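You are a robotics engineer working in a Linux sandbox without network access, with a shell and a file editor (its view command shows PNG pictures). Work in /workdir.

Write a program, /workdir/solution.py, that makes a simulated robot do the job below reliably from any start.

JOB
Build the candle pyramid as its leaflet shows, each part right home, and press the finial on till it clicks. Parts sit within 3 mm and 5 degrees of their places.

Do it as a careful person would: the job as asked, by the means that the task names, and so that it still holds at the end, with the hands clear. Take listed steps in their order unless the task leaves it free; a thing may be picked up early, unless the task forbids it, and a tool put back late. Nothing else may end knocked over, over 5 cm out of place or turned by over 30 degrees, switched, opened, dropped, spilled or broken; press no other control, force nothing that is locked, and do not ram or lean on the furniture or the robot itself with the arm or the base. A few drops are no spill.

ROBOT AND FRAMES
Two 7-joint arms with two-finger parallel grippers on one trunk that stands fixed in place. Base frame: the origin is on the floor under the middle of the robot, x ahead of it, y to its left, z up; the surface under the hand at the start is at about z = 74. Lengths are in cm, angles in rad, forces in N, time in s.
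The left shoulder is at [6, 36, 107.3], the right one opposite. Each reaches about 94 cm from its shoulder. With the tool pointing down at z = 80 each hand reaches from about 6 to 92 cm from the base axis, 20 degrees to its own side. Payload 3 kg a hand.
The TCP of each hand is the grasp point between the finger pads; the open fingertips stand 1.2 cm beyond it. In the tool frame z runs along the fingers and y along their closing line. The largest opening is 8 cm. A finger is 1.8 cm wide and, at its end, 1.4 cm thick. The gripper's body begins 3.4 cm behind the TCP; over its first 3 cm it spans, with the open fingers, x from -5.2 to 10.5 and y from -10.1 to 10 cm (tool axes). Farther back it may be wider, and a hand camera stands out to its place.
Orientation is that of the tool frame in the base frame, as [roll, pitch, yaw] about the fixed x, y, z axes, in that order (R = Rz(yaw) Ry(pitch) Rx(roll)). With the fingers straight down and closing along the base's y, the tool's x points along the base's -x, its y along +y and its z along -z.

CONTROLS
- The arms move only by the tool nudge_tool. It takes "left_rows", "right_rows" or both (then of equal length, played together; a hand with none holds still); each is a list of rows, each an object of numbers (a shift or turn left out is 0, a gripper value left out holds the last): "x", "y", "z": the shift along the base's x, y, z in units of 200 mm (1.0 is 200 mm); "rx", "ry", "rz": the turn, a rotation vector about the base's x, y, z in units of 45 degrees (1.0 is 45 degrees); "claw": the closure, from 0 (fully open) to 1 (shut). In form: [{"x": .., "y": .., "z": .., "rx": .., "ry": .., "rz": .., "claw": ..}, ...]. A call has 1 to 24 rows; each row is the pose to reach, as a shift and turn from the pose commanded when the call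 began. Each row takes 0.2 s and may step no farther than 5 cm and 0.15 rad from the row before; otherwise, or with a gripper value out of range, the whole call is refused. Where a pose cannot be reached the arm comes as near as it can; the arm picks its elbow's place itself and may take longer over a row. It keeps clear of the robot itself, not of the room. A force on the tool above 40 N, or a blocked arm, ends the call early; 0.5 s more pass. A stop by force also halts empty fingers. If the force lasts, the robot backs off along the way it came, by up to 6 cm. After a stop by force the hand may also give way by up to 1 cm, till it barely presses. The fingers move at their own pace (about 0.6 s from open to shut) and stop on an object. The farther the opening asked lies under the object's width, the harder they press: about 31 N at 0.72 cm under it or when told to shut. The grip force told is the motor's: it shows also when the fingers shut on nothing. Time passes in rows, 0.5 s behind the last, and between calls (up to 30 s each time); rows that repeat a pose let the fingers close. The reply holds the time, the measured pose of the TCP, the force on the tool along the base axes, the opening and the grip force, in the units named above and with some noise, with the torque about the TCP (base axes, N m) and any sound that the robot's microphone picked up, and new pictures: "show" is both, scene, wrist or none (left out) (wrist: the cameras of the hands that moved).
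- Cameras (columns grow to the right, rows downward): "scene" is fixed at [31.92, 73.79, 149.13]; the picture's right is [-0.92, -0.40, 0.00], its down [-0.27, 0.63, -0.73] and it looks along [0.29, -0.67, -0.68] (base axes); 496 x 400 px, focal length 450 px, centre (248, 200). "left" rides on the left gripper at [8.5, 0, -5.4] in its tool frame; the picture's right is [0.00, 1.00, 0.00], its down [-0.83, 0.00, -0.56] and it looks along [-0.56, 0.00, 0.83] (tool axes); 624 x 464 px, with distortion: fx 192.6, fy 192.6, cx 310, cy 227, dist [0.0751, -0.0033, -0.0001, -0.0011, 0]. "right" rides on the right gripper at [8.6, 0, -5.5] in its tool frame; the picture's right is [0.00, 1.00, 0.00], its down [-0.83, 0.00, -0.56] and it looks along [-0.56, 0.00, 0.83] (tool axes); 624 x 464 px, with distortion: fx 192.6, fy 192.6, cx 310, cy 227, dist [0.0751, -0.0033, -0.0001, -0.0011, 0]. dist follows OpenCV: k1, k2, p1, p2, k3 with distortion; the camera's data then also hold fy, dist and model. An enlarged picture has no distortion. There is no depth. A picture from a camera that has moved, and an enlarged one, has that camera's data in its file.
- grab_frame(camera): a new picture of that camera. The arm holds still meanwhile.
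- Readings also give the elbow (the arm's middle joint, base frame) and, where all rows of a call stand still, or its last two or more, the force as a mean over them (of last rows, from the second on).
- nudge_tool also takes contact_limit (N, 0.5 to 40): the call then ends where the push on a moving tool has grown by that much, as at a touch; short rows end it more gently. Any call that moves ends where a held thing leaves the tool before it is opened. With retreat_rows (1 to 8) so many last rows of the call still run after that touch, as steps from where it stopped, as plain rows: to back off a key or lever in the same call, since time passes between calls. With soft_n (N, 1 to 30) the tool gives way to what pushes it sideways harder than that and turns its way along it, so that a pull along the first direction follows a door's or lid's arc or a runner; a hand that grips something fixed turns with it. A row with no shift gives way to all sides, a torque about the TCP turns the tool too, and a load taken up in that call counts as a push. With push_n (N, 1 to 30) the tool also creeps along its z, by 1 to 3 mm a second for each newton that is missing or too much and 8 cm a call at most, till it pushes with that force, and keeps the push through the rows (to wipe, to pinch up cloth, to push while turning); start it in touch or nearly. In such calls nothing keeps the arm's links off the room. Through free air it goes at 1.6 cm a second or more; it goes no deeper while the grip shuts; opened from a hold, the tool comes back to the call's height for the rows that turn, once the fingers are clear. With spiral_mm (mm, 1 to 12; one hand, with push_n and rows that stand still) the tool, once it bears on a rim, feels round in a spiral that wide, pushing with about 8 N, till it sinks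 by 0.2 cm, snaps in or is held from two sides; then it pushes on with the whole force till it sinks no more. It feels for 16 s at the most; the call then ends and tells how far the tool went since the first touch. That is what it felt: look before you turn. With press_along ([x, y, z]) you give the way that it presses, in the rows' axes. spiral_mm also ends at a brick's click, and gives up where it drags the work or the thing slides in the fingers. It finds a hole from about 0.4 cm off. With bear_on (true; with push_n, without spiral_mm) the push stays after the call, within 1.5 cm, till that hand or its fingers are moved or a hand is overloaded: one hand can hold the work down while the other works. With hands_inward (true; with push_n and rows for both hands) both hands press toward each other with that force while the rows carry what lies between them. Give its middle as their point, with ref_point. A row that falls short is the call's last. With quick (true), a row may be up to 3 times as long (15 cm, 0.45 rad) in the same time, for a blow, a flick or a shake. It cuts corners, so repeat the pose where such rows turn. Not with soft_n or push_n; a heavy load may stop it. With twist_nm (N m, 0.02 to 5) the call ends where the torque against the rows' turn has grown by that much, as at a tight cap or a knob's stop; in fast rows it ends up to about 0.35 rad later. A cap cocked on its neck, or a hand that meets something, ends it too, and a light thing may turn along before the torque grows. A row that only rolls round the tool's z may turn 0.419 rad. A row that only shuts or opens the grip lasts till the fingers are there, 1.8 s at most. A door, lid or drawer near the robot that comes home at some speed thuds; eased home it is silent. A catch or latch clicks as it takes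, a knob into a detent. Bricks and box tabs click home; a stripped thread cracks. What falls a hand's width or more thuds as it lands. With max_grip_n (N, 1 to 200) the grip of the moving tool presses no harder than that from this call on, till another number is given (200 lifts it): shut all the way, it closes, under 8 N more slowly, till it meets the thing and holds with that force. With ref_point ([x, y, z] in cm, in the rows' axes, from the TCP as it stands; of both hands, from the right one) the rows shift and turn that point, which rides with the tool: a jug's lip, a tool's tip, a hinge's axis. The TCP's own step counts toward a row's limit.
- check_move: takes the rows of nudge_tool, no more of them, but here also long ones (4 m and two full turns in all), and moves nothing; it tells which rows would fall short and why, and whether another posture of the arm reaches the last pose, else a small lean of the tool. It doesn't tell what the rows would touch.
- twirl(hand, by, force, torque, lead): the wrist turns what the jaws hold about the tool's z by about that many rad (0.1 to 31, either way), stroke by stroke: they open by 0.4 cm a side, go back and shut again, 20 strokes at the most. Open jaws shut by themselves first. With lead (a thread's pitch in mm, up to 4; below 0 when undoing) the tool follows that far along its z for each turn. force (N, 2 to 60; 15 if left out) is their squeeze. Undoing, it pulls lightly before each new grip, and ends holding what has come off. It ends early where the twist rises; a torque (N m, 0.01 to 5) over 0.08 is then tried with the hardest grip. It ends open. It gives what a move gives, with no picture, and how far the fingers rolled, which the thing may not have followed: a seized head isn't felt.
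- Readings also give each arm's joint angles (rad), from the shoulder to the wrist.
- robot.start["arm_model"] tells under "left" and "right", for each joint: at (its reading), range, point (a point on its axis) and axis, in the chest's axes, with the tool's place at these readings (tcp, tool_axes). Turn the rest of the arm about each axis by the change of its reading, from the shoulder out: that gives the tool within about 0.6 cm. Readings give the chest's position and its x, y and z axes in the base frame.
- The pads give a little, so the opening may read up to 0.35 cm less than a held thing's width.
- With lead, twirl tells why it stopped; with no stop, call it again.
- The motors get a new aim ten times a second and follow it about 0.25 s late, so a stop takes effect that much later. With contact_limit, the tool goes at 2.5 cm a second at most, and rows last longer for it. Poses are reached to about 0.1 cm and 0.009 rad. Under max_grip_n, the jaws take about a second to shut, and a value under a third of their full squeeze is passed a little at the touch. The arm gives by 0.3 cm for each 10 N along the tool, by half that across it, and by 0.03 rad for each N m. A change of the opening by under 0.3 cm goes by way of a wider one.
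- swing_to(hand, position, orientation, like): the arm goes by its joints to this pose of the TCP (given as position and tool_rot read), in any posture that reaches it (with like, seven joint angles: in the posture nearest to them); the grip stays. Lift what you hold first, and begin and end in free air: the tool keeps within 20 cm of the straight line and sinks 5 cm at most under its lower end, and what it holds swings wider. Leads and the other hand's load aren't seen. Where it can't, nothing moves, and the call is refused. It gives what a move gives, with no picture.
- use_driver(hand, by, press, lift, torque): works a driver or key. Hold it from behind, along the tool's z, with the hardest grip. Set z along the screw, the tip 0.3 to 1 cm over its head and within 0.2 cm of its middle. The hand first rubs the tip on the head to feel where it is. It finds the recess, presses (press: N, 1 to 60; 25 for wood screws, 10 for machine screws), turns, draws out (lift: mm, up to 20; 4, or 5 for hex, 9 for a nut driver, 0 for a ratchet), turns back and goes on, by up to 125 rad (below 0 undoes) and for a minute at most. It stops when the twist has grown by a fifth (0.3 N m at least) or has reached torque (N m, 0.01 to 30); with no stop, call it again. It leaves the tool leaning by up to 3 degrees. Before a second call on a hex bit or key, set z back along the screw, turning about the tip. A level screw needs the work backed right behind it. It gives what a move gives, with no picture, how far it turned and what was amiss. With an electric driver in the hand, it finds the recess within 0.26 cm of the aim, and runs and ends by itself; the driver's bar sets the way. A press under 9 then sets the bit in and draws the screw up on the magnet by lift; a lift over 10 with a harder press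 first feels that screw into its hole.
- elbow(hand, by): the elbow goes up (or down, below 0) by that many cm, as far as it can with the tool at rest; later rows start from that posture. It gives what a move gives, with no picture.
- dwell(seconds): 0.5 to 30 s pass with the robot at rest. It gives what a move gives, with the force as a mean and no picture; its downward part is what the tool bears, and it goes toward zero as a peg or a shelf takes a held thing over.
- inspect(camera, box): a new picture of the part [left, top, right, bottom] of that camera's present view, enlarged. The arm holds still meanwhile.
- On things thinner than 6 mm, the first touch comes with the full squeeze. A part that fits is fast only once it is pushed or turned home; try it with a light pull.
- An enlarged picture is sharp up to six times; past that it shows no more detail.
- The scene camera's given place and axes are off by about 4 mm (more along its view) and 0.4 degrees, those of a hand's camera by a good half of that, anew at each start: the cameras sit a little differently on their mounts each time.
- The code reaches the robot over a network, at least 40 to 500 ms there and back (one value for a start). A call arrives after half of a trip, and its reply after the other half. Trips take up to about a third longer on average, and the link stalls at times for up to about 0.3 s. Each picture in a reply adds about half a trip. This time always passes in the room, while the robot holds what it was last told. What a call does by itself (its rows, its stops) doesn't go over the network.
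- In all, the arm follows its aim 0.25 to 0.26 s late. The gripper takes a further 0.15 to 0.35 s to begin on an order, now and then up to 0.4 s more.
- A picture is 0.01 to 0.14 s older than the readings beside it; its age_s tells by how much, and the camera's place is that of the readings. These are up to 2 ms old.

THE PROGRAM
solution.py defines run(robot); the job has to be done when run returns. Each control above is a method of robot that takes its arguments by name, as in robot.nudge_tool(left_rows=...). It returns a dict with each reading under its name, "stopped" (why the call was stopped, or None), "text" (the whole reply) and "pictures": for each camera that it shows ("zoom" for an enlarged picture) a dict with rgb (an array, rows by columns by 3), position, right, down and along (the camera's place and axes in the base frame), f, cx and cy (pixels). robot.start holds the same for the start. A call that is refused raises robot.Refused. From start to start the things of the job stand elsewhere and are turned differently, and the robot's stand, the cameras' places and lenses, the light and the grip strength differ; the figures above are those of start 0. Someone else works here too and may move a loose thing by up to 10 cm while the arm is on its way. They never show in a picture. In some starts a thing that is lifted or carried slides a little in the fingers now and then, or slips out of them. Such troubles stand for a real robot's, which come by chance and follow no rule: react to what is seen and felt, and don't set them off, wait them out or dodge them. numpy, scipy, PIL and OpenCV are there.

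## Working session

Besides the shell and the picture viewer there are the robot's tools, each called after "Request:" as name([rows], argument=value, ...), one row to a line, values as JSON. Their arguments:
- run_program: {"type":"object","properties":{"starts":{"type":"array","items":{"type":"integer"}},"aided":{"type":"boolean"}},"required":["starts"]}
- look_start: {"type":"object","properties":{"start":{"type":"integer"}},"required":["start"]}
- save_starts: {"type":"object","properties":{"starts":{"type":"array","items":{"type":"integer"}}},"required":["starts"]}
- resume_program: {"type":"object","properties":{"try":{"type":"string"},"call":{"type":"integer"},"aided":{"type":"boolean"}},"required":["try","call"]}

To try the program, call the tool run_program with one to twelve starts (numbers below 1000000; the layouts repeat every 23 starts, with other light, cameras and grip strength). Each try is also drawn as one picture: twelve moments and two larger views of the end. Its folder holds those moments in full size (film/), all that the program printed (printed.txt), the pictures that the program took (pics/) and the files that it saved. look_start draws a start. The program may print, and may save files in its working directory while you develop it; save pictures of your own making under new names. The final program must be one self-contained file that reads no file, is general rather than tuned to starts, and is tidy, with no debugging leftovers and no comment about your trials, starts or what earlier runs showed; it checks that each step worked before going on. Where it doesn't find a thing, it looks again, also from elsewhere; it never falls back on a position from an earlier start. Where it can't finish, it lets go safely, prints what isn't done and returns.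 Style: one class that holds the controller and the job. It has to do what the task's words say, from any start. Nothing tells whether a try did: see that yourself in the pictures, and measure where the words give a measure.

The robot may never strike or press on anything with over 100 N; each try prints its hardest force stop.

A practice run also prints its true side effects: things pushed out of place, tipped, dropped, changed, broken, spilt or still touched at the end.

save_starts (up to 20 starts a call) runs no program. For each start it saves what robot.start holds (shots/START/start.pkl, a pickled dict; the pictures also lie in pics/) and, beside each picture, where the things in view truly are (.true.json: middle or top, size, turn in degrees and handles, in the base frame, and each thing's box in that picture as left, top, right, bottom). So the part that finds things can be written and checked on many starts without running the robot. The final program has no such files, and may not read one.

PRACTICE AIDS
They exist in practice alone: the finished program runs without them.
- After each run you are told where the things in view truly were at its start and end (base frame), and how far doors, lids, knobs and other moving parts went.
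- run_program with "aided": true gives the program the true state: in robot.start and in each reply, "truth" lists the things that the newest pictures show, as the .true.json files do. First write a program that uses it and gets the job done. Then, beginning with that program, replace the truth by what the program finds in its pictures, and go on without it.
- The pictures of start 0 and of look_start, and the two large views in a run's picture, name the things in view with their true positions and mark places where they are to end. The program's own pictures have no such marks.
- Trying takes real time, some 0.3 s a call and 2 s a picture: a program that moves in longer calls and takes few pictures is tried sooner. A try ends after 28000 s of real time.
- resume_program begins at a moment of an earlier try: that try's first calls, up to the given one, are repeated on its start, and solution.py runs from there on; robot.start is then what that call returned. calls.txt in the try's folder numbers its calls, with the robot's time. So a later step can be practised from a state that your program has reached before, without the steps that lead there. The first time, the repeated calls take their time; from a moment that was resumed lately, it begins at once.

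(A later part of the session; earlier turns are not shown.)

```bash
cd /workdir; cat src/40_search.py
```

```text
# ---------------------------------------------------------------- finding a thing in pictures
# Each material's log tones against those of the table top: three means, then three spreads.
TONES = np.array([[.31, -.11, .25, .05, .07, .35], [.44, -.31, -.05, .05, .06, .35], [.47, -.07, -.50, .08, .06, .35],
                  [.69, -.33, -.35, .08, .07, .35], [1.1, .00, -.85, .20, .08, .35], [-.32, -.30, -.45, .10, .08, .35],
                  [.50, -.85, -.25, .09, .22, .50], [.26, .03, .05, .04, .04, .35], [.17, .15, .00, .04, .04, .30],
                  [.00, .00, -.05, .04, .04, .30], [.22, .06, .40, .04, .04, .25]])
TONE_LOW, TONE_CELL, TONE_BINS = np.array([-.6, -1.4, -2.2]), np.array([.032, .032, .22]), (64, 58, 16)
HEADINGS = 8


def affinity_table():
    """For each material and colour code, how well the colour suits it compared with the best material."""
    tones = TONE_LOW + TONE_CELL * (np.indices(TONE_BINS).reshape(3, -1).T + 0.5)
    density = np.array([(1 + np.square((tones - t[:3]) / t[3:]).sum(1) / 5) ** -4 for t in TONES])
    return np.sqrt(density / np.maximum(density.max(0), 0.03)).astype(np.float32)


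AFFINITY = affinity_table()


def log_tones(rgb):
    """Red and blue against green, and green itself, as logarithms."""
    red, green, blue = np.moveaxis(np.log(np.asarray(rgb, np.float32) + 6), -1, 0)
    return np.stack([red - green, blue - green, green], -1)


def table_tone(views):
    """The tone of the green table top, as the commonest greenish one."""
    tones = np.concatenate([log_tones(v.image[::4, ::4]).reshape(-1, 3) for v in views])
    tone = np.median(tones[np.argsort(tones[:, 0])[:len(tones) // 6]], 0)
    for _ in range(3):
        tone = np.median(tones[length(tones[:, :2] - tone[:2]) < 0.08], 0)
    return tone


def colour_codes(view):
    if view.codes is None:
        cells = ((log_tones(view.image) - view.arm.tone - TONE_LOW) / TONE_CELL).astype(np.int32)
        view.codes = np.ravel_multi_index(tuple(np.moveaxis(cells, -1, 0)), TONE_BINS, 'clip').astype(np.uint16)
    return view.codes


def ridge_maps(view):
    """For each heading of an edge's normal, the distance to the nearest such edge in quarter pixels."""
    if view.ridges is None:
        tones = np.log(np.float32(view.image) + 25)
        gx, gy = (cv2.Sobel(tones, cv2.CV_32F, dx, 1 - dx) / 8 for dx in (1, 0))
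        xx, xy, yy = (gx * gx).sum(-1), (gx * gy).sum(-1), (gy * gy).sum(-1)
        angle, slope = 0.5 * np.arctan2(2 * xy, xx - yy), 4000 * np.sqrt(xx + yy)
        ridges = cv2.Canny(np.int16(slope * np.cos(angle)), np.int16(slope * np.sin(angle)), 90, 170, L2gradient=True)
        masks = [(ridges == 0) | (np.abs(wrapped(angle - k * np.pi / HEADINGS, np.pi)) > 0.34) for k in range(HEADINGS)]
        view.ridges = np.uint8([np.minimum(4 * cv2.distanceTransform(np.uint8(m), cv2.DIST_L2, 3), 255) for m in masks])
    return view.ridges


def silhouettes(view, bodies):
    """The outline in the view, the material and the greatest depth of each solid of the bodies, farthest first."""
    found = []
    for shape, place in bodies:
        for solid in shape.solids:
            pixels, depth = pixels_of(view, moved(place, solid.corners))
            if np.sum(depth > 1) > 2:
                hull = cv2.convexHull(np.int32(np.clip(pixels[depth > 1], -3000, 3000)))
                found.append(Record(hull=hull, material=solid.material, depth=depth.max()))
    return sorted(found, key=lambda outline: -outline.depth)


def painted(view, outlines):
    """An image in which each pixel has a bit set for each material of the outlines that cover it."""
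    layers = {}
    for outline in outlines:
        layer = layers.setdefault(outline.material, np.zeros(view.image.shape[:2], np.uint8))
        cv2.fillConvexPoly(layer, outline.hull, 1)
    return sum((np.uint16(cv2.dilate(layer, np.ones((3, 3)))) << material for material, layer in layers.items()),
               np.zeros(view.image.shape[:2], np.uint16))


def mark_known(views, bodies, covers=()):
    """Notes in the views which pixels the known bodies claim, which are clear of the hands and the covers, and
    how deep each pixel sees."""
    for view in views:
        outlines = silhouettes(view, [*bodies, *view.hands])
        view.claimed = painted(view, outlines)
        view.clear = (view.claimed >> STEEL == 0) & (painted(view, silhouettes(view, covers)) == 0)
        view.clear[[0, -1]] = view.clear[:, [0, -1]] = False
        view.depths = np.full(view.clear.shape, np.inf, np.float32)
        for outline in outlines:
            cv2.fillConvexPoly(view.depths, outline.hull, outline.depth)
        view.depths[~view.clear] = -np.inf


def few(count, most):
    return np.random.default_rng(0).permutation(count)[:most]


def read_pixels(view, local):
    """Row, column and whether it is seen, for points in the camera's axes."""
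    pixels = view.f * local[..., :2] / np.maximum(local[..., 2:], 0.5) + view.centre + 0.5
    column, row = (np.clip(pixels[..., k], 0, view.image.shape[1 - k] - 1).astype(np.int32) for k in (0, 1))
    return row, column, local[..., 2] < view.depths[row, column]


def colour_evidence(view, material, row, column):
    """A colour that a known thing accounts for counts for less."""
    return AFFINITY[material, colour_codes(view)[row, column]] * (1 - 0.5 * (view.claimed[row, column] >> material & 1))


def likeness(shape, poses, views, blur=None, samples=40):
    """How well the views show the shape at each pose: by its colours and, given a blur (cm), its edges too."""
    index = few(len(shape.faces), samples)
    faces, materials = shape.faces[index].astype(np.float32), shape.materials[index]
    index = few(len(shape.edges), 700)
    edges, crease = shape.edges[index].astype(np.float32), shape.crease[index]
    sums = np.zeros((4, len(poses)))
    for view in views:
        local = (inverse(view.place) @ poses).astype(np.float32)
        middle = local[:, :3, :3] @ shape.middle + local[:, :3, 3]
        near = np.flatnonzero(in_picture(view, view.f * middle[:, :2] / np.maximum(middle[:, 2:], 0.5) + view.centre,
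                                         -0.5 * view.f * shape.radius / np.maximum(middle[:, 2:], 5)))
        turns, shifts = local[near, :3, :3].transpose(0, 2, 1), local[near, :3, 3]
        eyes = -np.einsum('nij,nj->ni', turns, shifts)

        def facing(samples, k):
            return eyes @ samples[:, k].T - (samples[:, 0] * samples[:, k]).sum(1)

        row, column, seen = read_pixels(view, faces[:, 0] @ turns + shifts[:, None])
        weight = seen * np.maximum(facing(faces, 1), 0) / length(eyes)[:, None]
        sums[:2, near] += (weight * colour_evidence(view, materials, row, column)).sum(1), weight.sum(1)
        if blur:
            a, b = facing(edges, 2) > 0, facing(edges, 3) > 0
            n, k = np.nonzero(np.where(a & b, crease != 0, (a ^ b) & (crease >= 0)))
            points, along = (edges[k, :2] @ turns[n]).transpose(1, 0, 2)
            points = points + shifts[n]
            along = along[:, :2] * points[:, 2:] - points[:, :2] * along[:, 2:]
            way = np.rint(np.arctan2(along[:, 0], -along[:, 1]) * HEADINGS / np.pi).astype(int) % HEADINGS
            row, column, seen = read_pixels(view, points)
            miss = ridge_maps(view)[way, row, column] * points[:, 2] / (4 * view.f * blur)
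            weight = seen * np.where(a & b, 0.4, 1.0)[n, k]
            sums[2:, near] += np.bincount(n, weight / (1 + miss ** 2), len(near)), np.bincount(n, weight, len(near))
    colour = sums[0] / (sums[1] + samples / 25)
    return colour * (sums[2] / (sums[3] + 8) if blur else 1)


def settled(shape, poses, floor):
    """The poses, each raised or lowered till the shape rests on the floor map."""
    points = np.vstack([shape.hull[few(len(shape.hull), 90)], shape.edges[few(len(shape.edges), 40), 0]])
    points = points @ poses[:, :3, :3].transpose(0, 2, 1) + poses[:, None, :3, 3]
    poses = poses.copy()
    poses[:, 2, 3] += (height_at(floor, points) - points[..., 2]).max(1)
    return poses


def jiggled(shape, poses, spread, spin_spread, count, random):
    """For each pose, itself and count - 1 others near it."""
    turns = random.normal(size=(len(poses), count, 3)) * spread / shape.radius
    turns[..., :2] *= random.random((len(poses), count, 1)) < 0.5
    own = random.normal(size=(len(poses), count, 1)) * spin_spread * UP
    shifts = random.normal(size=turns.shape) * spread * 0.7
    turns[:, 0] = own[:, 0] = shifts[:, 0] = 0
    result = np.repeat(poses, count, 0)
    middles = result[:, :3, :3] @ shape.middle + result[:, :3, 3] + shifts.reshape(-1, 3)
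    outer, inner = (Rotation.from_rotvec(t.reshape(-1, 3)).as_matrix() for t in (turns, own))
    result[:, :3, :3] = outer @ result[:, :3, :3] @ inner
    result[:, :3, 3] = middles - result[:, :3, :3] @ shape.middle
    return result


def distinct(kind, poses, scores, count):
    """Indices of the best poses that differ in place or, for up to three at a place, in attitude."""
    marks, chosen = poses[:, :3, :3] @ kind.mark + poses[:, :3, 3], []
    axes = poses[:, :3, 2] if kind.period < 3 else poses[:, :3, :3].reshape(-1, 9) / 1.4
    for i in np.argsort(-scores):
        close = [j for j in chosen if length(marks[i] - marks[j]) < 0.6 * kind.shape.radius]
        if len(close) < 3 and all(length(axes[i] - axes[j]) > 0.45 for j in close):
            chosen.append(i)
        if len(chosen) == count:
            break
    return chosen


def polished(kind, poses, views, spread, floor=None):
    """The poses after a random search near each, on the floor map if there is one; the best first."""
    random = np.random.default_rng(0)
    for spread in np.geomspace(spread, 0.12, 9):
        poses = jiggled(kind.shape, poses, spread, 0.6 * spread * kind.period * (kind.period < 3.2), 28, random)
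        poses = poses if floor is None else settled(kind.shape, poses, floor)
        scores = likeness(kind.shape, poses, views, max(spread, 0.18), 70).reshape(-1, 28)
        poses = poses[28 * np.arange(len(scores)) + scores.argmax(1)]
    return [poses[i] for i in distinct(kind, poses, scores.max(1), len(poses))]


def guesses(kind, views, floor, area, count):
    """Likely poses of a kind of thing that rests on the floor map within the area's cells, best first."""
    shape, stride = kind.shape, max(2, int(kind.shape.radius / 2.5))
    spots = MAP_ORIGIN + MAP_CELL * stride * np.argwhere(area[::stride, ::stride])
    seeds, scores = [], []
    for rest in kind.rests:
        period = kind.period if abs(rest[2, 2]) > 0.99 and kind.period < 4 else 2 * np.pi
        attitudes = np.array([spin(2 * np.pi * k / 20) @ rest for k in range(max(1, round(20 * period / 2 / np.pi)))])
        attitudes[:, :3, 3] = -attitudes[:, :3, :3] @ kind.mark
        marks = np.c_[spots, height_at(floor, spots) - moved(attitudes[0], shape.hull)[:, 2].min()]
        sums = np.zeros((2, len(marks)))
        for view in views:
            row, column, seen = read_pixels(view, moved(inverse(view.place), marks))
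            sums += seen * colour_evidence(view, kind.material, row, column), seen
        likely = sums[0] / (sums[1] + 0.2)
        marks = marks[np.argsort(-likely)[:min(900, np.sum(likely > 0.3))]]
        poses = np.tile(attitudes, (len(marks), 1, 1, 1))
        poses[..., :3, 3] += marks[:, None]
        score = likeness(shape, poses.reshape(-1, 4, 4), views).reshape(poses.shape[:2])
        best = np.arange(len(marks))[:, None], np.argsort(-score, 1)[:, :2]
        seeds += list(poses[best].reshape(-1, 4, 4))
        scores += list(score[best].ravel())
    if not seeds:
        return []
    poses = np.array(seeds)[np.argsort(scores)[-1500:]]
    spread = 0.25 + 0.07 * shape.radius
    poses = poses[distinct(kind, poses, likeness(shape, poses, views, spread), count)]
    return polished(kind, poses, views, 1.3 * spread, floor)[:count]


def colour_match(shape, place, views, others):
    """The share of the shape's visible faces that has the right colour, and how much of them is visible."""
    index = few(len(shape.faces), 4000)
    points = moved(place, shape.faces[index, 0])
    index = index[np.any([in_picture(view, pixels_of(view, points)[0]) for view in views], 0)][:240]
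    points, normals = moved(place, shape.faces[index, 0]), shape.faces[index, 1] @ place[:3, :3].T
    sums = np.array([0, 2.0])
    for view in views:
        eye = view.place[:3, 3]
        row, column, _ = read_pixels(view, moved(inverse(view.place), points))
        weight = np.maximum((unit(eye - points) * normals).sum(1), 0) * in_picture(view, pixels_of(view, points)[0])
        weight[weight > 0] *= ~hidden(points[weight > 0], eye, [(shape, place), *others, *view.hands])
        sums += weight @ AFFINITY[shape.materials[index], colour_codes(view)[row, column]], weight.sum()
    return sums[0] / sums[1], sums[1] / 60


def judged_fit(shape, start, views, others, spreads, about=None, reach=0.5):
    """A fit in the views that show the shape best, with a score from its edges and its colours."""
    def worth(view):
        pixels, depth = pixels_of(view, points)
        shown = in_picture(view, pixels) & ~hidden(points, view.place[:3, 3], [*others, *view.hands])
        return np.mean(shown * view.f / depth)

    points = moved(start, shape.faces[few(len(shape.faces), 16), 0])
    views = sorted(views, key=worth)[-5:] if len(views) > 5 else views
    fit = fit_shape(shape, start, views, others, reach, spreads, about)
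    colour, fit.shown = colour_match(shape, fit.place, views, others)
    fit.score = fit.quality * colour
    return fit


def peg_evidence(place, views, others):
    """How much the views speak for a vane's peg at the place, or against it; only the peg tells its way up."""
    fit = judged_fit(VANE_PEG, place, views, [*others, (VANE.shape, place)], np.full(6, 0.015), reach=0.15)
    return fit.shown * (fit.score - 0.2)


def coincides(shape, place, bodies):
    """Whether much of the shape lies within another like it, or within a small thing."""
    points = moved(place, shape.faces[few(len(shape.faces), 60), 0])
    return any(np.mean(shape_distance(other, moved(inverse(where), points)) < 0.35) > 0.4
               for other, where in bodies if other is shape or other.radius < 10)


def shares(views, points, *materials):
    """For each material, the share of the views that show it at the points."""
    sums = np.zeros((len(materials) + 1, *points.shape[:-1]), np.float32)
    for view in views:
        row, column, seen = read_pixels(view, moved(np.float32(inverse(view.place)), points))
        codes = colour_codes(view)[row, column]
        sums += [seen * (AFFINITY[material, codes] > 0.7) for material in materials] + [seen]
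    return sums[:-1] / np.maximum(sums[-1], 1)


def map_points(height):
    return np.dstack([MAP_SPOTS, np.full(MAP_SHAPE, height, np.float32)])


def patches(mask, radius, least):
    """The cells, as (column, row), of each patch of a mask that is that wide and has that many cells."""
    opened = cv2.morphologyEx(np.uint8(mask), cv2.MORPH_OPEN, disc(radius))
    _, labels, stats, _ = cv2.connectedComponentsWithStats(opened)
    return [cv2.findNonZero(np.uint8(labels == k)) for k in 1 + np.flatnonzero(stats[1:, cv2.CC_STAT_AREA] >= least)]


def table_cells(views, ground):
    """The cells within the outline of the green table top."""
    green = patches(shares(views, map_points(ground), TABLE)[0] > 0.45, 0.75, 500)
    if not green:
        raise RuntimeError('the table is not in sight')
    return cv2.fillConvexPoly(np.zeros(MAP_SHAPE, np.uint8), cv2.convexHull(np.vstack(green)), 1) > 0


def tray_guesses(kind, views, ground, table):
    """Poses of a tray on the patches of felt, the best first."""
    poses = []
    for cells in patches(table & (shares(views, map_points(ground + TRAY_TOP), FELT)[0] > 0.3), 0.5, 3000):
        corners = MAP_ORIGIN + MAP_CELL * cv2.boxPoints(cv2.minAreaRect(cells))[:, ::-1]
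        for k in range(4):
            x, y = corners[k - 1] - corners[k], corners[k - 3] - corners[k]
            for along, across in (x, y), (y, x):
                middle = corners[k] + 16 * unit(along) + 12.5 * unit(across)
                poses += [pose((*middle, ground), (0, 0, np.arctan2(*way[::-1]))) for way in (along, -along)]
    if not poses:
        return []
    scores = likeness(kind.key, np.array(poses), views, samples=200) * likeness(kind.shape, np.array(poses), views, 0.5)
    return [poses[k] for k in np.argsort(-scores)[:3]]


def surface_heights(view, second, ground):
    """For each pixel of a view, the height at which a second view shows the same texture; infinite if at none."""
    def texture(image):
        tones = np.log(np.float32(image).sum(-1) + 30)
        tones -= cv2.blur(tones, (15, 15))
        return tones / np.sqrt(cv2.blur(tones * tones, (15, 15)) + 1e-4)

    pixels = np.dstack(np.indices(view.clear.shape)[::-1])[::2, ::2]
    rays = np.dstack([(pixels - view.centre) / view.f, np.ones(pixels.shape[:2])]) @ view.place[:3, :3].T
    own, other = texture(view.image)[::2, ::2], texture(second.image) * second.clear
    eye, levels = view.place[:3, 3], ground + np.arange(-1, 16, 0.3)
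    matches = np.array([
        cv2.blur(own * sampled(other, pixels_of(second, eye + rays * (level - eye[2]) / rays[..., 2:])[0]), (9, 9))
        for level in levels])
    heights = np.float32(np.where(matches.max(0) > 0.6, levels[matches.argmax(0)], np.inf))
    return cv2.resize(cv2.medianBlur(heights, 5), view.clear.shape[::-1], interpolation=cv2.INTER_NEAREST)


def clutter_map(views, ground, table):
    """The heights of the things on the table that nothing known accounts for, carved by the sight of bare table
    and of lower surfaces."""
    cells = np.argwhere(cv2.erode(np.uint8(table), disc(2))[::2, ::2]) * 2
    heights = np.full(MAP_SHAPE, ground, np.float32)
    for height in ground + np.arange(0.6, 12):
        points = np.c_[MAP_SPOTS[tuple(cells.T)], np.full(len(cells), height)]
        bare, strange = np.zeros((2, len(cells)), int)
        for view in views:
            row, column, _ = read_pixels(view, moved(inverse(view.place), points))
            seen = view.clear[row, column]
            plain = AFFINITY[[[TABLE], [FELT]], colour_codes(view)[row, column]].max(0) > 0.5
            bare += seen & (plain | (view.surface is not None and view.surface[row, column] < height - 0.6))
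            strange += seen * ~plain * np.where(view.claimed[row, column] & ~np.uint16(1 << FELT), -1, 2)
        cells = cells[(bare == 0) & (strange > 0)]
        heights[tuple(cells.T)] = height + 0.7
    return cv2.morphologyEx(cv2.dilate(heights, np.ones((2, 2))), cv2.MORPH_OPEN, np.ones((5, 5)))
```

```bash
cd /workdir; cat src/60_plans.py
```

```text
# ---------------------------------------------------------------- the leaflet's steps, grips and routes
LEANS = np.radians([0, *np.outer([6, 12, 18, 24, 30, 38, 46, 55, 65, 77, 90], [1, -1]).flat])
PAD_SPOTS = [((0, 0, .35), 0), ((0, 0, .75), .4), ((.4, 0, .8), 3), ((-.4, 0, .8), 3)]    # with the cost of each
ROUND = [(spin(k * np.pi / 12), 0) for k in range(24)]
ENDS = [(np.eye(4), 0), (spin(np.pi), 0)]
FLIPPED = [(pose((0, 0, 13.69), (0, np.pi, 0)) @ turn, .01) for turn, _ in ROUND]
# The jaws roll a vane's square stem flat if it is off by little; beyond that they may wedge it or roll it over.
ROLLED = [(stem_roll(angle), 20 * angle ** 2 if abs(angle) < .4 else 7)
          for angle in np.radians([0, *np.outer([4, 9, 15, 21, 30, 40], [1, -1]).flat])]
SLIDES = np.array([np.eye(4)] + [pose((x, 0, z), (0, swing, 0)) for x, z, swing in itertools.product(
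    np.linspace(-1.2, 1.2, 9), np.linspace(-.9, .9, 7), np.linspace(-.42, .42, 13))])
ALIKE = 0.05                    # the highest cost of an aspect for a part in a rack or a seat
SKEWS = (.45, -.45, .85, -.85)  # by how much (rad) the closing jaws may swing a lying part round
ON_TIP = pose(turn=(0, 1.25, 0))    # stood on its tip like this and let go, a vane falls face up
ON_RIM = pose(turn=(0, .3, 0))      # stood on its foot's rim like this and let go, a figure rocks upright
RACK_GRIP = Record(tool=pointing((0, 10, 2.6)), width=2.4, cost=0)
VANE_TRAY.opening, VANE_TRAY.aspects = 4.0, np.array([
    pose((x, 10, 0), (0, 0, yaw)) @ pose((0, -10, 0)) for x in np.linspace(-13, 13, 11) for yaw in (0, np.pi)])


def make_step(kind, number, carrier, seats, depth, holds, opening, aspects=ROUND, lean=0.0, rolls=(0,)):
    """Adds to a kind of part: its step's number in the leaflet; its seats on its carrier and how deep it sinks in
    there; its holds as (x, z, width), the best first; the jaws' opening for it; the motions that leave it alike
    to the jaws, each with a cost; the best lean of the tool, and its rolls about the part's x axis."""
    vars(kind).update(number=number, carrier=carrier, seats=seats, depth=depth, holds=holds, opening=opening, lean=lean,
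                      rolls=rolls, grips=None, aspects=np.array([aspect for aspect, _ in aspects]),
                      aspect_costs=np.array([cost for _, cost in aspects]))
    return kind


STEPS = [
    make_step(TURNTABLE, 2, BASE, [pose((0, 0, BASE_TOP + .19))], 2.8,
              [(0, 13.55, 1.2), (0, 11, 1.2), (0, 8, 1.2)], 3.2),
    make_step(TREE, 3, TURNTABLE, PEGS[:1], 1.12, [(0, 1.58, 2.98)], 4.2, lean=.52),
    make_step(TOADSTOOL, 3, TURNTABLE, PEGS[1:2], 1.12, [(0, 3.25, 2.89), (0, 1.1, 2.2)], 4.2, lean=.52),
    make_step(ACORN, 3, TURNTABLE, PEGS[2:], 1.12, [(0, 2.45, 2.76)], 4.1, lean=.52),
    make_step(CANDLE, 4, BASE, [pose(cup) @ pose((0, 0, .2)) for cup in CUPS], 1.4,
              [(0, 4.4, 1.39), (0, 5.2, 1.39), (0, 3.6, 1.39)], 3),
    make_step(PILLAR, 5, BASE, [pose((x, 0, BASE_TOP - 1.34)) for x in (-7.8, 7.8)], 1.34,
              [(0, 11.5, 1.77), (0, 7.5, 1.79)], 3.4, ROUND + FLIPPED),
    make_step(BAR, 6, BASE, [pose((0, 0, BASE_TOP + 11.01))], 3.3, [(4, .69, 2.4), (5, .69, 2.4), (4, 1.38, 2.4)], 3.8,
              ENDS),
    make_step(HUB, 7, TURNTABLE, [pose((0, 0, SHAFT_TOP))], 2.9, [(0, .9, 5.79)], 7.4),
    make_step(VANE, 8, HUB, SOCKETS, 1.29, [(2.1, .575, 1.16)], 2.3, ROLLED, rolls=np.arange(4) * np.pi / 2),
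    make_step(FINIAL, 9, HUB, [pose((0, 0, HUB_TOP))], 1.1, [(0, 2.1, 2.2), (0, 1.7, 2.2)], 3.5)]


def cost_of(choice):
    return choice.cost


def is_round(kind):
    """Whether the part may sit on its seat turned any way about its axis."""
    return len(kind.aspects) >= len(ROUND)


def grips_of(kind):
    """The tool's poses in the part's frame at which only the pads touch it, the best first."""
    if kind.grips is None:
        points, kind.grips = skin(kind.shape, 0.3), []
        for (rank, (x, z, width)), roll, yaw, lean, (spot, cost) in itertools.product(
                enumerate(kind.holds), kind.rolls, (0,) if is_round(kind) else (0, np.pi), LEANS, PAD_SPOTS):
            tool = pose((x, 0, z), (roll, 0, 0)) @ pointing((0, 0, 0), yaw, lean) @ inverse(pose(spot))
            local = moved(inverse(tool), points)
            if (all(shape_distance(FINGER, moved(inverse(p), local)).min() > -0.1 for p in finger_places(width))
                    and all(shape_distance(shape, local).min() > 0.25 for shape in (PALM, FITTINGS))):
                cost += 0.8 * rank + 1.5 * abs(lean - kind.lean) + 1.6 * bool(roll)
                kind.grips.append(Record(tool=tool, width=width, cost=cost))
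        kind.grips.sort(key=cost_of)
    return kind.grips


def make_room(heights):
    """The heights that fingers and palm keep above at three grades of ease, and those for travel and the arm."""
    def widened(radius, margin):
        return cv2.dilate(heights, disc(radius)) + margin

    wide = arm = heights
    for inner in np.arange(0, LINK, 0.5):
        wide = cv2.dilate(wide, disc(0.5))
        arm = np.maximum(arm, wide + np.float32(np.sqrt(LINK ** 2 - inner ** 2)))
    return Record(fingers=[widened(.25, -.25), widened(.5, -.05), widened(1, .15)], travel=widened(3, 2.5),
                  body=[widened(.75, .3), widened(1.25, .6), widened(2.25, 1)], arm=[arm, cv2.dilate(arm, disc(2)) + 1])


def headroom(heights, points):
    return (points[..., 2] - height_at(heights, points)).min(-1)


def ease_of(maps, tools, points):
    """How many of the maps the points keep above, for each tool pose."""
    grades = np.zeros(len(tools), int)
    for first in range(0, len(tools), 200):
        spread = spread_over(tools[first:first + 200].astype(np.float32), points)
        cells = cells_of(spread)
        grades[first:first + 200] = sum((spread[..., 2] > heights[cells]).all(1) for heights in maps)
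    return grades


def reach_costs(arms, room, tools, opening):
    """For each arm, the cost of coming down on each of the tool poses from above."""
    shape, tools = tools.shape[:-2], tools.reshape(-1, 4, 4)
    costs = np.full((len(arms), len(tools)), np.inf)
    index = np.flatnonzero((tools[:, 2, 2] < 0.1) & (np.abs(tools[:, 2, 1]) < 0.55))
    ease = ease_of(room.fingers, tools[index], np.float32(finger_skin(opening)))
    index, ease = index[ease > 0], ease[ease > 0]
    ease = np.minimum(ease, ease_of(room.body, tools[index], BODY_SKIN))
    index, ease = index[ease > 0], ease[ease > 0]
    for k, arm in enumerate(arms if len(index) else ()):
        joints, strain = solve_arm(arm, tools[index])
        high = np.isfinite(strain) & (joints[:, 3] < 1.2)
        strain[high] = np.maximum(strain[high], solve_arm(arm, pose(7 * UP) @ tools[index[high]])[1])
        balls = arm_balls(arm, joints)
        free = sum(headroom(heights, balls) > 0 for heights in room.arm)
        costs[k, index] = strain + np.array([0, 4, 1.2, 0])[ease] + np.array([np.inf, 3, 0])[free]
        for failed in arm.failures:
            costs[k] += 3 * np.exp(-length(tools[:, :3, 3] - failed[:3, 3]) / 3 - turn_between(tools, failed) / 0.6)
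    return costs.reshape(len(arms), *shape)


def opening_for(kind, skew):
    return kind.opening + 3 * abs(skew)


def handling(arms, room, kind, places, grips, most=np.inf, skew=0.0):
    """By arm, pose of the part and grip: the least cost of having the hand there, turned by the skew about the
    vertical, and the aspect that gives it, out of those that cost the most or less."""
    index = np.flatnonzero(kind.aspect_costs <= most)
    tools = np.array(places)[:, None, None] @ kind.aspects[index, None] @ np.array([grip.tool for grip in grips])
    tools[..., :3, :3] = spin(skew)[:3, :3] @ tools[..., :3, :3]
    costs = reach_costs(arms, room, tools, opening_for(kind, skew)) + kind.aspect_costs[index, None]
    return costs.min(2), index[costs.argmin(2)]


def free_skews(kind, place, heights):
    """The skews through which a lying part can swing about its hold without meeting anything."""
    pivot, points = moved(place, np.array([kind.holds[0][0], 0, kind.holds[0][1]])), moved(place, skin(kind.shape, 0.5))
    return [skew for skew in SKEWS
            if all(headroom(heights, pivot + moved(spin(share * skew), points - pivot)) > -0.4 for share in (0.5, 1))]


def lies_on(thing, tray):
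    return shape_distance(tray.kind.shape, moved(inverse(tray.place) @ thing.place, thing.kind.shape.hull)).min() < 0.2


def is_wedged(arm):
    """Whether the jaws hold a vane's stem by its edges."""
    return arm.load.kind is VANE and arm.opening > VANE.holds[0][2] + 0.12


def places_in_jaws(arm):
    """The poses into which the held part may have slid and swung between the pads, the expected one first; the
    jaws may also have rolled a vane either way."""
    places = [arm.load.place]
    if arm.load.kind is VANE:
        _, y, z = arm.tool[:3, 1] @ places[0][:3, :3]
        nearest = wrapped(np.arctan2(z, y) + np.pi / 4 * is_wedged(arm), np.pi / 2)
        places = [places[0] @ stem_roll(nearest + k * np.pi / 2) for k in (0, -1, 1)]
    return (arm.tool @ SLIDES[:, None] @ inverse(arm.tool) @ places).reshape(-1, 4, 4)


def open_space(heights, table, centre):
    """For each cell that is neither near the centre nor behind it, how far the low and level ground reaches round."""
    level = cv2.morphologyEx(heights, cv2.MORPH_GRADIENT, np.ones((3, 3))) < 0.1
    level &= table & (heights < heights.min() + TRAY_TOP + 0.3)
    space = MAP_CELL * cv2.distanceTransform(np.uint8(level), cv2.DIST_L2, 5)
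    return space * (length(np.minimum(MAP_SPOTS - centre[:2], (0, np.inf))) >= 18)


def resting_places(thing, heights, table, centre):
    """Poses in which the part can be laid down on open spots."""
    kind, space = thing.kind, open_space(heights, table, centre)
    spots, places = MAP_SPOTS[::5, ::5].reshape(-1, 2), []
    rests = kind.rests[kind is PILLAR or kind is VANE:]
    if kind is VANE and thing.place[2, 2] < -0.5:
        rests.append(ON_TIP)
    if kind.number == TREE.number and thing.place[2, 2] < 0.9:
        rests.append(ON_RIM)
    for rest in rests:
        for k in range(1 if is_round(kind) and abs(rest[2, 2]) > 0.99 else 8):
            attitude = spin(k * np.pi / 4) @ rest @ pose(-kind.shape.middle)
            points = moved(attitude, np.vstack([kind.shape.hull[::4], skin(kind.shape, 1.5)]))
            gaps = height_at(space, spots[:, None] + points[:, :2]).min(1) - 3 * (rest is ON_TIP)
            scores = np.where(gaps > 1, np.minimum(gaps, 5), -np.inf)
            for i in {np.argmax(scores - 0.12 * length(spots - (60, y))) for y in (30, 0, -30) if gaps.max() > 1}:
                height = height_at(heights, spots[i]) - moved(attitude, kind.shape.hull)[:, 2].min()
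                places.append(shifted(attitude, (*spots[i], height)))
    return places


def righted(kind, place):
    """The pose in which a part ends when it is let go at the place; a figure on its foot's rim rocks upright."""
    if kind.number != TREE.number or place[2, 2] < 0.9:
        return place
    return raised(levelled(place), moved(place, kind.shape.hull)[:, 2].min() - place[2, 3])


def all_balls(arm, tools, joints):
    """Centres of the balls that cover the hand and the arm, for each tool pose."""
    return np.concatenate([spread_over(tools, HAND_BALLS), arm_balls(arm, joints)], 1)


def ball_gaps(balls, others):
    """For each set of balls, its gap to the other balls."""
    return length(balls[:, :, None] - others.reshape(-1, 3)).min((1, 2)) - 2 * BALL


def routes(arm, target, points, room, low):
    """Ways from the tool's pose to above the target, straight and bowed, that keep its points over the things."""
    start, share = arm.tool, np.linspace(0, 1, 30)
    ends = solve_arm(arm, np.array([start, target]))[0]
    ends[0, 6] = arm.joints[6] + wrapped(ends[0, 6] - arm.joints[6])
    tools = arm_chain(arm, ends[0] + share[:, None] * (ends[1] - ends[0]))[0]
    errors = turn_of(np.array([start @ inverse(tools[0]), target @ inverse(tools[-1])]))
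    tools[:, :3, :3] = Rotation.from_rotvec(np.c_[1 - share, share] @ errors).as_matrix() @ tools[:, :3, :3]
    way = target[:3, 3] - start[:3, 3]
    for bow in (0, .2, -.2, .4, -.4, .6, -.6):
        path = tools.copy()
        path[:, :3, 3] = start[:3, 3] + np.outer(share, way) + np.outer(np.sin(np.pi * share), bow * np.cross(UP, way))
        if low:
            path[:-1, 2, 3] = min(start[2, 3], target[2, 3])
        needed = path[:, 2, 3] - np.minimum(headroom(room.travel, spread_over(path, points)) - 2 * (not low), 0)
        needed[1:-1] = np.max([needed[:-2], needed[1:-1], needed[2:]], 0)
        path[:, 2, 3] = np.minimum(np.maximum.accumulate(needed), np.maximum.accumulate(needed[::-1])[::-1])
        yield within_reach(arm, path)


def paced(path, pace):
    """Poses along a path, each at most the pace (cm) and an eighth of a radian from the one before."""
    spans = np.maximum(length(np.diff(path[:, :3, 3], axis=0)) / pace, turn_between(path[1:], path[:-1]) / 0.125)
    times = np.r_[0, np.cumsum(spans + 1e-6)]
    steps = np.linspace(0, times[-1], int(times[-1]) + 2)[1:]
    poses = np.tile(np.eye(4), (len(steps), 1, 1))
    poses[:, :3, :3] = Slerp(times, Rotation.from_matrix(path[:, :3, :3]))(steps).as_matrix()
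    poses[:, :3, 3] = np.transpose([np.interp(steps, times, path[:, k, 3]) for k in range(3)])
    return poses


def viewpoints(point, distances, elevations):
    """Tool poses from which the hand's camera sees the point clear of the fingers."""
    tools = []
    for distance, elevation, azimuth, (dip, swerve) in itertools.product(
            distances, np.radians(elevations), np.arange(16) * np.pi / 8, [(.2, 0), (.5, 0), (.25, .5), (.25, -.5)]):
        tool = pointing(point + distance * polar(np.cos(elevation), azimuth, np.sin(elevation)),
                        azimuth + np.pi + swerve, CAMERA_PITCH + dip - elevation)
        tools.append(tool @ pose(-CAMERA))
    return np.array(tools)


def nearest_alike(kind, place, expected):
    """Of the poses in which the thing looks as it does at the place, the one nearest to the expected one."""
    turn = heading(inverse(place) @ expected)
    return place @ spin(turn - wrapped(turn, kind.period)) if kind.period else place


def seated_pose(kind, seat, place):
    """The pose on the seat for a part that is now at the place; a round one keeps its spin."""
    if not is_round(kind):
        return seat
    return shifted(levelled(place, seat[:3, 2]), seat[:3, 3] - place[:3, 3])
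```

```bash
cd /workdir; cat src/80_builder.py
```

```text
# ---------------------------------------------------------------- the controller and the job
# How far a fit may shift (cm) and turn (rad) a thing.
FLAT, LOOSE = (1, 1, .05, .003, .003, .1), (.5, .5, .2, .1, .1, .2)
SEATED, HELD = (.2, .2, .05, .015, .015, .06), (.3, .1, .3, .03, .15, .03)
FOUND, SURE = 0.3, 0.55     # the score of a fit that counts, and of one that needs no second search
HIDDEN = 0.5                # the share of one full view below which a thing counts as hidden
EASY, HANDY = 11, 6         # the cost of a move, and of taking a part, that needs no alternative
REGRIP, AWKWARD = 6, 7      # the cost of laying a part down on the way, and of a grip that does not suit its lie
TURNING = 2.5               # the cost of turning the turntable
DRAW = 3.8                  # how far (cm) the vanes' tray may be drawn nearer
MOST_MOVES, MOST_SETBACKS, MOST_TURNS = 120, 14, 2
# The tries at setting a part in: how far (cm) beside its seat as measured, and how wide (mm) it feels round.
PROBES = [((0, 0), 0)] * 3 + [(beside, 0) for beside in circle(0.14, 4)] + [((0, 0), 3), ((0, 0), 5)]
TOUCH = 5                   # the force (N) that ends a careful move
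SQUEEZE = 0.55              # by how much (cm) the opening asked of the jaws lies under a held part's width


class Builder:
    """Moves the arms, keeps track of the things on the table and builds the pyramid."""

    def __init__(self, robot):
        self.robot = robot
        self.arms = [make_arm(name, robot.start) for name in ('left', 'right')]
        self.things, self.surveys, self.moves, self.turns = [], 0, 0, 0
        self.calibrated = self.drawn = self.clicked = self.stuck = False
        self.ground, self.table = TABLE_HEIGHT, np.ones(MAP_SHAPE, bool)
        self.clutter = np.full(MAP_SHAPE, TABLE_HEIGHT + 20, np.float32)
        self.read(robot.start)

    # ------------------------------------------------------------ what is known
    def other(self, arm):
        return self.arms[arm is self.arms[0]]

    def all_of(self, *kinds):
        return [thing for thing in self.things if any(thing.kind is kind for kind in kinds)]

    def loose(self, *kinds):
        return [thing for thing in self.all_of(*kinds) if thing.seat is None]

    def riders(self, carrier):
        return [thing for thing in self.things if thing.kind.carrier is carrier.kind and thing.seat is not None]

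    def carrier(self, kind):
        return self.all_of(kind.carrier)[0]

    def holder(self, thing):
        return next((arm for arm in self.arms if arm.load is thing), None)

    def centre(self):
        return self.all_of(BASE)[0].place[:3, 3]

    def bodies(self, *without):
        return [(thing.kind.shape, thing.place) for thing in self.things if not any(thing is w for w in without)]

    def heights(self, *without):
        """The height map of all that isn't held."""
        return np.maximum(self.clutter, height_map(self.bodies(*without, *[a.load for a in self.arms]), self.ground))

    def room(self, *without):
        return make_room(self.heights(*without))

    # ------------------------------------------------------------ moving
    def read(self, reply):
        for sound in re.findall('snap|click|pop', reply.get('text', '').partition('heard:')[2]):
            self.clicked = sound != 'pop'
        for arm in self.arms:
            arm.reading = tool_pose(arm.name, reply)
            arm.tool = shifted(arm.reading, arm.bias + arm.shift)
            arm.joints, arm.opening = np.array(reply[f'{arm.name}_joint angles']), reply[f'{arm.name}_width']
            arm.slack = reply[f'{arm.name}_gripper_force'] < 3 or arm.opening < 0.3
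            if arm.load:
                arm.load.place = arm.tool @ inverse(arm.grip.tool)
        return reply

    def command(self, arm, steps, opening=None, **options):
        """One call with rows of a shift (cm) and a turn (rad) each; notices when a held part comes loose."""
        claw = {} if opening is None else {'claw': 1 - opening / FULL_OPENING}
        steps = steps / np.repeat([20, np.pi / 4], 3)
        rows = [dict(zip(('x', 'y', 'z', 'rx', 'ry', 'rz'), step), **claw) for step in steps.tolist()]
        reply = self.read(self.robot.nudge_tool(**{f'{arm.name}_rows': rows}, **options))
        for hand in self.arms:
            if hand.load and (hand.slack or 'left the tool' in str(reply['stopped'])):
                self.secure(hand)
        return reply

    def secure(self, arm):
        """Shuts the jaws further on a part that has come loose in them, if it is still there."""
        thing, arm.load = arm.load, None
        self.stay(arm, 2, max(arm.opening - SQUEEZE, 0))
        if arm.slack:
            self.forget(thing)
            raise RuntimeError(f'the {thing.kind.name} slipped out of the fingers')
        arm.load = thing

    def stay(self, arm, rows, opening=None, **options):
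        return self.command(arm, np.zeros((rows, 6)), opening, **options)

    def nudge(self, arm, poses, opening=None, **options):
        """Leads the tool through the poses in one call. The arm lands a little off at random, so only half of
        its last small miss is made up for."""
        steps = np.c_[poses[:, :3, 3] - arm.tool[:3, 3] + arm.play, turn_of(poses @ inverse(arm.tool))]
        reply = self.command(arm, steps, opening, **options)
        miss = arm.tool[:3, 3] - poses[-1, :3, 3]
        arm.play = 0.5 * miss * (length(miss) < 0.2 and not reply['stopped'])
        return reply

    def follow(self, arm, poses, opening=None, **options):
        """Leads the tool through any number of poses, or up to a touch that was asked for; tells whether it could."""
        skip = 1
        while len(poses):
            poses = np.concatenate([paced(np.array([arm.tool, poses[0]]), 4.5), poses[1:]])
            rows = poses[:24]
            if self.nudge(arm, rows, opening, **options)['stopped']:
                if 'contact_limit' in options:
                    return True
                raise RuntimeError(f'the {arm.name} arm was stopped on its way')
            misses = length(rows[:, :3, 3] - arm.tool[:3, 3]) + 10 * turn_between(rows, arm.tool)
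            if misses[-1] < 2.5:
                poses = poses[24:]
            elif skip > 4:
                return False
            else:
                poses, skip = poses[min(misses.argmin() + 1 + skip, len(poses) - 1):], 2 * skip
        return True

    def move(self, arm, target, pace, **options):
        if not self.follow(arm, paced(np.array([arm.tool, target]), pace), **options):
            raise RuntimeError(f'the {arm.name} arm fell short of its aim')

    def feel(self, arm, target, pace=0.5):
        """Moves the tool towards the target till it touches something; tells how far (cm) it stays short."""
        self.move(arm, target, pace, contact_limit=TOUCH)
        return length(arm.tool[:3, 3] - target[:3, 3])

    def balls(self, arm):
        return all_balls(arm, arm.tool[None], arm.joints[None])

    def travel(self, arm, target, opening=None, ask_way=True):
        """Takes the tool over the things to the target, or to as near above it as leaves room all round; where
        it doesn't get there, the other arm makes way."""
        room, other = self.room(), self.other(arm)
        points = np.vstack([finger_skin(max(arm.opening, opening or 0)), BODY_SKIN])
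        if arm.load:
            points = np.vstack([points, moved(inverse(arm.grip.tool), skin(arm.load.kind.shape, 0.8))])
        ways = []
        for path in routes(arm, target, points, room, low=bool(arm.load)):
            joints, strain = solve_arm(arm, path)
            balls = all_balls(arm, path, joints)
            gaps = ball_gaps(balls, self.balls(other))
            blocked = gaps.min() < min(1.5, gaps[0] - 0.5)
            cost = length(np.diff(path[:, :3, 3], axis=0)).sum() / 15 + np.minimum(strain, 30).mean() + 4 * blocked
            cost += np.sum(headroom(room.arm[1], balls[:, len(HAND_BALLS):]) < 0)
            cost += np.sum(headroom(room.travel, spread_over(path, points)) < -1)
            if arm.load:
                spots = path[:, :3, 3]
                cost += np.mean(spots[:, 2]) / 3 + 8 * np.mean(~height_at(self.table, spots))
                cost += 8 * np.mean(length((spots - self.centre())[:, :2]) < 13)
            ways.append(Record(cost=cost, path=path, blocked=blocked))
        way = min(ways, key=cost_of)
        poses = paced(np.concatenate([[arm.tool], way.path]), 2.6 if arm.load else 3.5)
        arrived = not (way.blocked and ask_way) and self.follow(arm, poses, opening)
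        self.straighten(arm, headroom(room.travel, moved(arm.tool, points)))
        if not arrived:
            if not ask_way:
                raise RuntimeError(f'the {arm.name} arm fell short of its aim')
            self.park(other)
            self.travel(arm, target, opening, False)

    def straighten(self, arm, clearance):
        """Brings the arm back to the posture that its moves are planned for, if it has strayed from it."""
        (joints,), (strain,) = solve_arm(arm, arm.reading[None])
        stray = np.abs(joints - arm.joints)[:3].max()
        if strain < np.inf and stray > 0.3:
            if clearance > 4 + 6 * stray and not arm.load:
                with contextlib.suppress(self.robot.Refused):
                    self.read(self.robot.swing_to(
                        hand=arm.name, position=arm.reading[:3, 3].tolist(), like=joints.tolist(),
                        orientation=Rotation.from_matrix(arm.reading[:3, :3]).as_euler('xyz').tolist()))
                    return
            self.read(self.robot.elbow(hand=arm.name, by=30))

    def park(self, arm):
        self.travel(arm, pointing((46, 42 * arm.side, self.ground + 32)), ask_way=False)

    # ------------------------------------------------------------ looking
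    def snap(self, arm, point, radius):
        """An enlarged picture of the ball round the point from the arm's camera."""
        lens = arm.lens
        local = moved(inverse(arm.tool @ lens.mount), point)
        depth = max(local[2], 1)
        rays = np.clip(local[:2] / depth + np.outer([-1, 1], lens.size / lens.size[1] * radius / depth), -1.6, 1.6)
        squares = np.square(rays.mean(0)).sum()
        corners = lens.centre + lens.f * rays * (1 + lens.dist[0] * squares + lens.dist[1] * squares ** 2)
        half = np.maximum(np.ptp(corners, axis=0), lens.size / 6) / 2
        box = np.clip(corners.mean(0), 20, lens.size - 20) + np.outer([-1, 1], half)
        reply = self.robot.inspect(camera=arm.name, box=np.clip(box, 0, lens.size).astype(int).ravel().tolist())
        picture = reply['pictures']['zoom']
        view = Record(arm=arm, reading=arm.reading, given=camera_pose(picture), f=picture['f'],
                      centre=np.array([picture['cx'], picture['cy']]), codes=None, ridges=None, surface=None,
                      image=cv2.GaussianBlur(np.uint8(picture['rgb']), (0, 0), 0.8),
                      hands=[body for a in self.arms for body in hand_bodies(a.tool, a.opening)])
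        view.place = shifted(view.given @ arm.correction, arm.shift)
        mark_known([view], [])
        return view

    def snap_both(self, point, radius):
        return [self.snap(arm, point, radius) for arm in self.arms]

    def sound(self, point):
        """A picture from above the point that also holds, from a second one beside it, the heights that it shows."""
        arm = self.arms[bool(point[1] < 0)]
        self.travel(arm, pointing((*point[:2], self.ground + 26)))
        view = self.snap(arm, point, 16)
        self.move(arm, shifted(arm.tool, (0, -5 * arm.side, 0)), 2.5)
        view.surface = surface_heights(view, self.snap(arm, point, 16), self.ground)
        return view

    def overview(self):
        """Pictures of the whole table from above; each survey takes them from other places."""
        views, swerve = [], (0, -0.9, 0.9)[self.surveys % 3]
        self.surveys += 1
        for arm in self.arms:
            for x, y in (54, 16), (80, 14), (78, 42), (54, 46):
                spot = np.array([x + 3 * swerve, y * arm.side - 4 * swerve, self.ground])
                self.travel(arm, pointing(spot + 33 * UP, swerve * arm.side), None if arm.load else FULL_OPENING)
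                views.append(self.snap(arm, spot + 3 * UP, 22))
        return views

    def side_views(self, height, radius):
        """Pictures from four sides of the ball at that height over the base."""
        point = self.centre() + height * UP
        views, eyes = [], [point + UP]
        for arm in self.arms * 2:
            self.take_post(arm, point, eyes, self.balls(self.other(arm)))
            views.append(self.snap(arm, point, radius))
            eyes.append(views[-1].place[:3, 3])
        return views

    def take_post(self, arm, point, eyes, keep_off, sights=np.zeros((0, 3)), bodies=()):
        """Brings the arm's camera to where it sees the point across the other eyes' lines of sight, with little
        of the sights hidden by the bodies, and stays clear of the balls; tells whether there is such a place."""
        room, points = self.room(), np.vstack([finger_skin(FULL_OPENING), BODY_SKIN])
        tools = np.concatenate([[arm.tool], viewpoints(point, (25, 34, 44), (20, 34, 50))])
        joints, costs = solve_arm(arm, tools)
        balls, cameras = all_balls(arm, tools, joints), tools @ arm.lens.mount
        gaps, lines = ball_gaps(balls, keep_off), point - cameras[:, :3, 3]
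        rays = np.einsum('ni,nij->nj', unit(lines), cameras[:, :3, :3])
        costs += 4 * ((unit(lines) @ unit(point - np.array(eyes)).T) ** 4).sum(1) + length(lines) / 15
        costs += 3 * np.square(np.maximum(0, 1 - gaps / 14)) + 0.25 * np.abs(joints - arm.joints).max(1)
        costs[1:] += 0.7
        costs[(gaps < 3) | (rays[:, 2] < 0.72) | (rays[:, 1] > 0.1) | (rays[:, 1] < -0.55)
              | (headroom(room.travel, spread_over(tools, points)) < 0)
              | (headroom(room.arm[1], balls[:, len(HAND_BALLS):]) < 0)] = np.inf
        best, least = None, np.inf
        for k in np.argsort(costs)[:40]:
            if costs[k] < least:
                cost = costs[k] + 5 * hidden(sights, cameras[k, :3, 3], bodies).sum() / max(len(sights), 1)
                best, least = (k, cost) if cost < least else (best, least)
        if best:
            self.travel(arm, tools[best], FULL_OPENING)
        return best is not None
```

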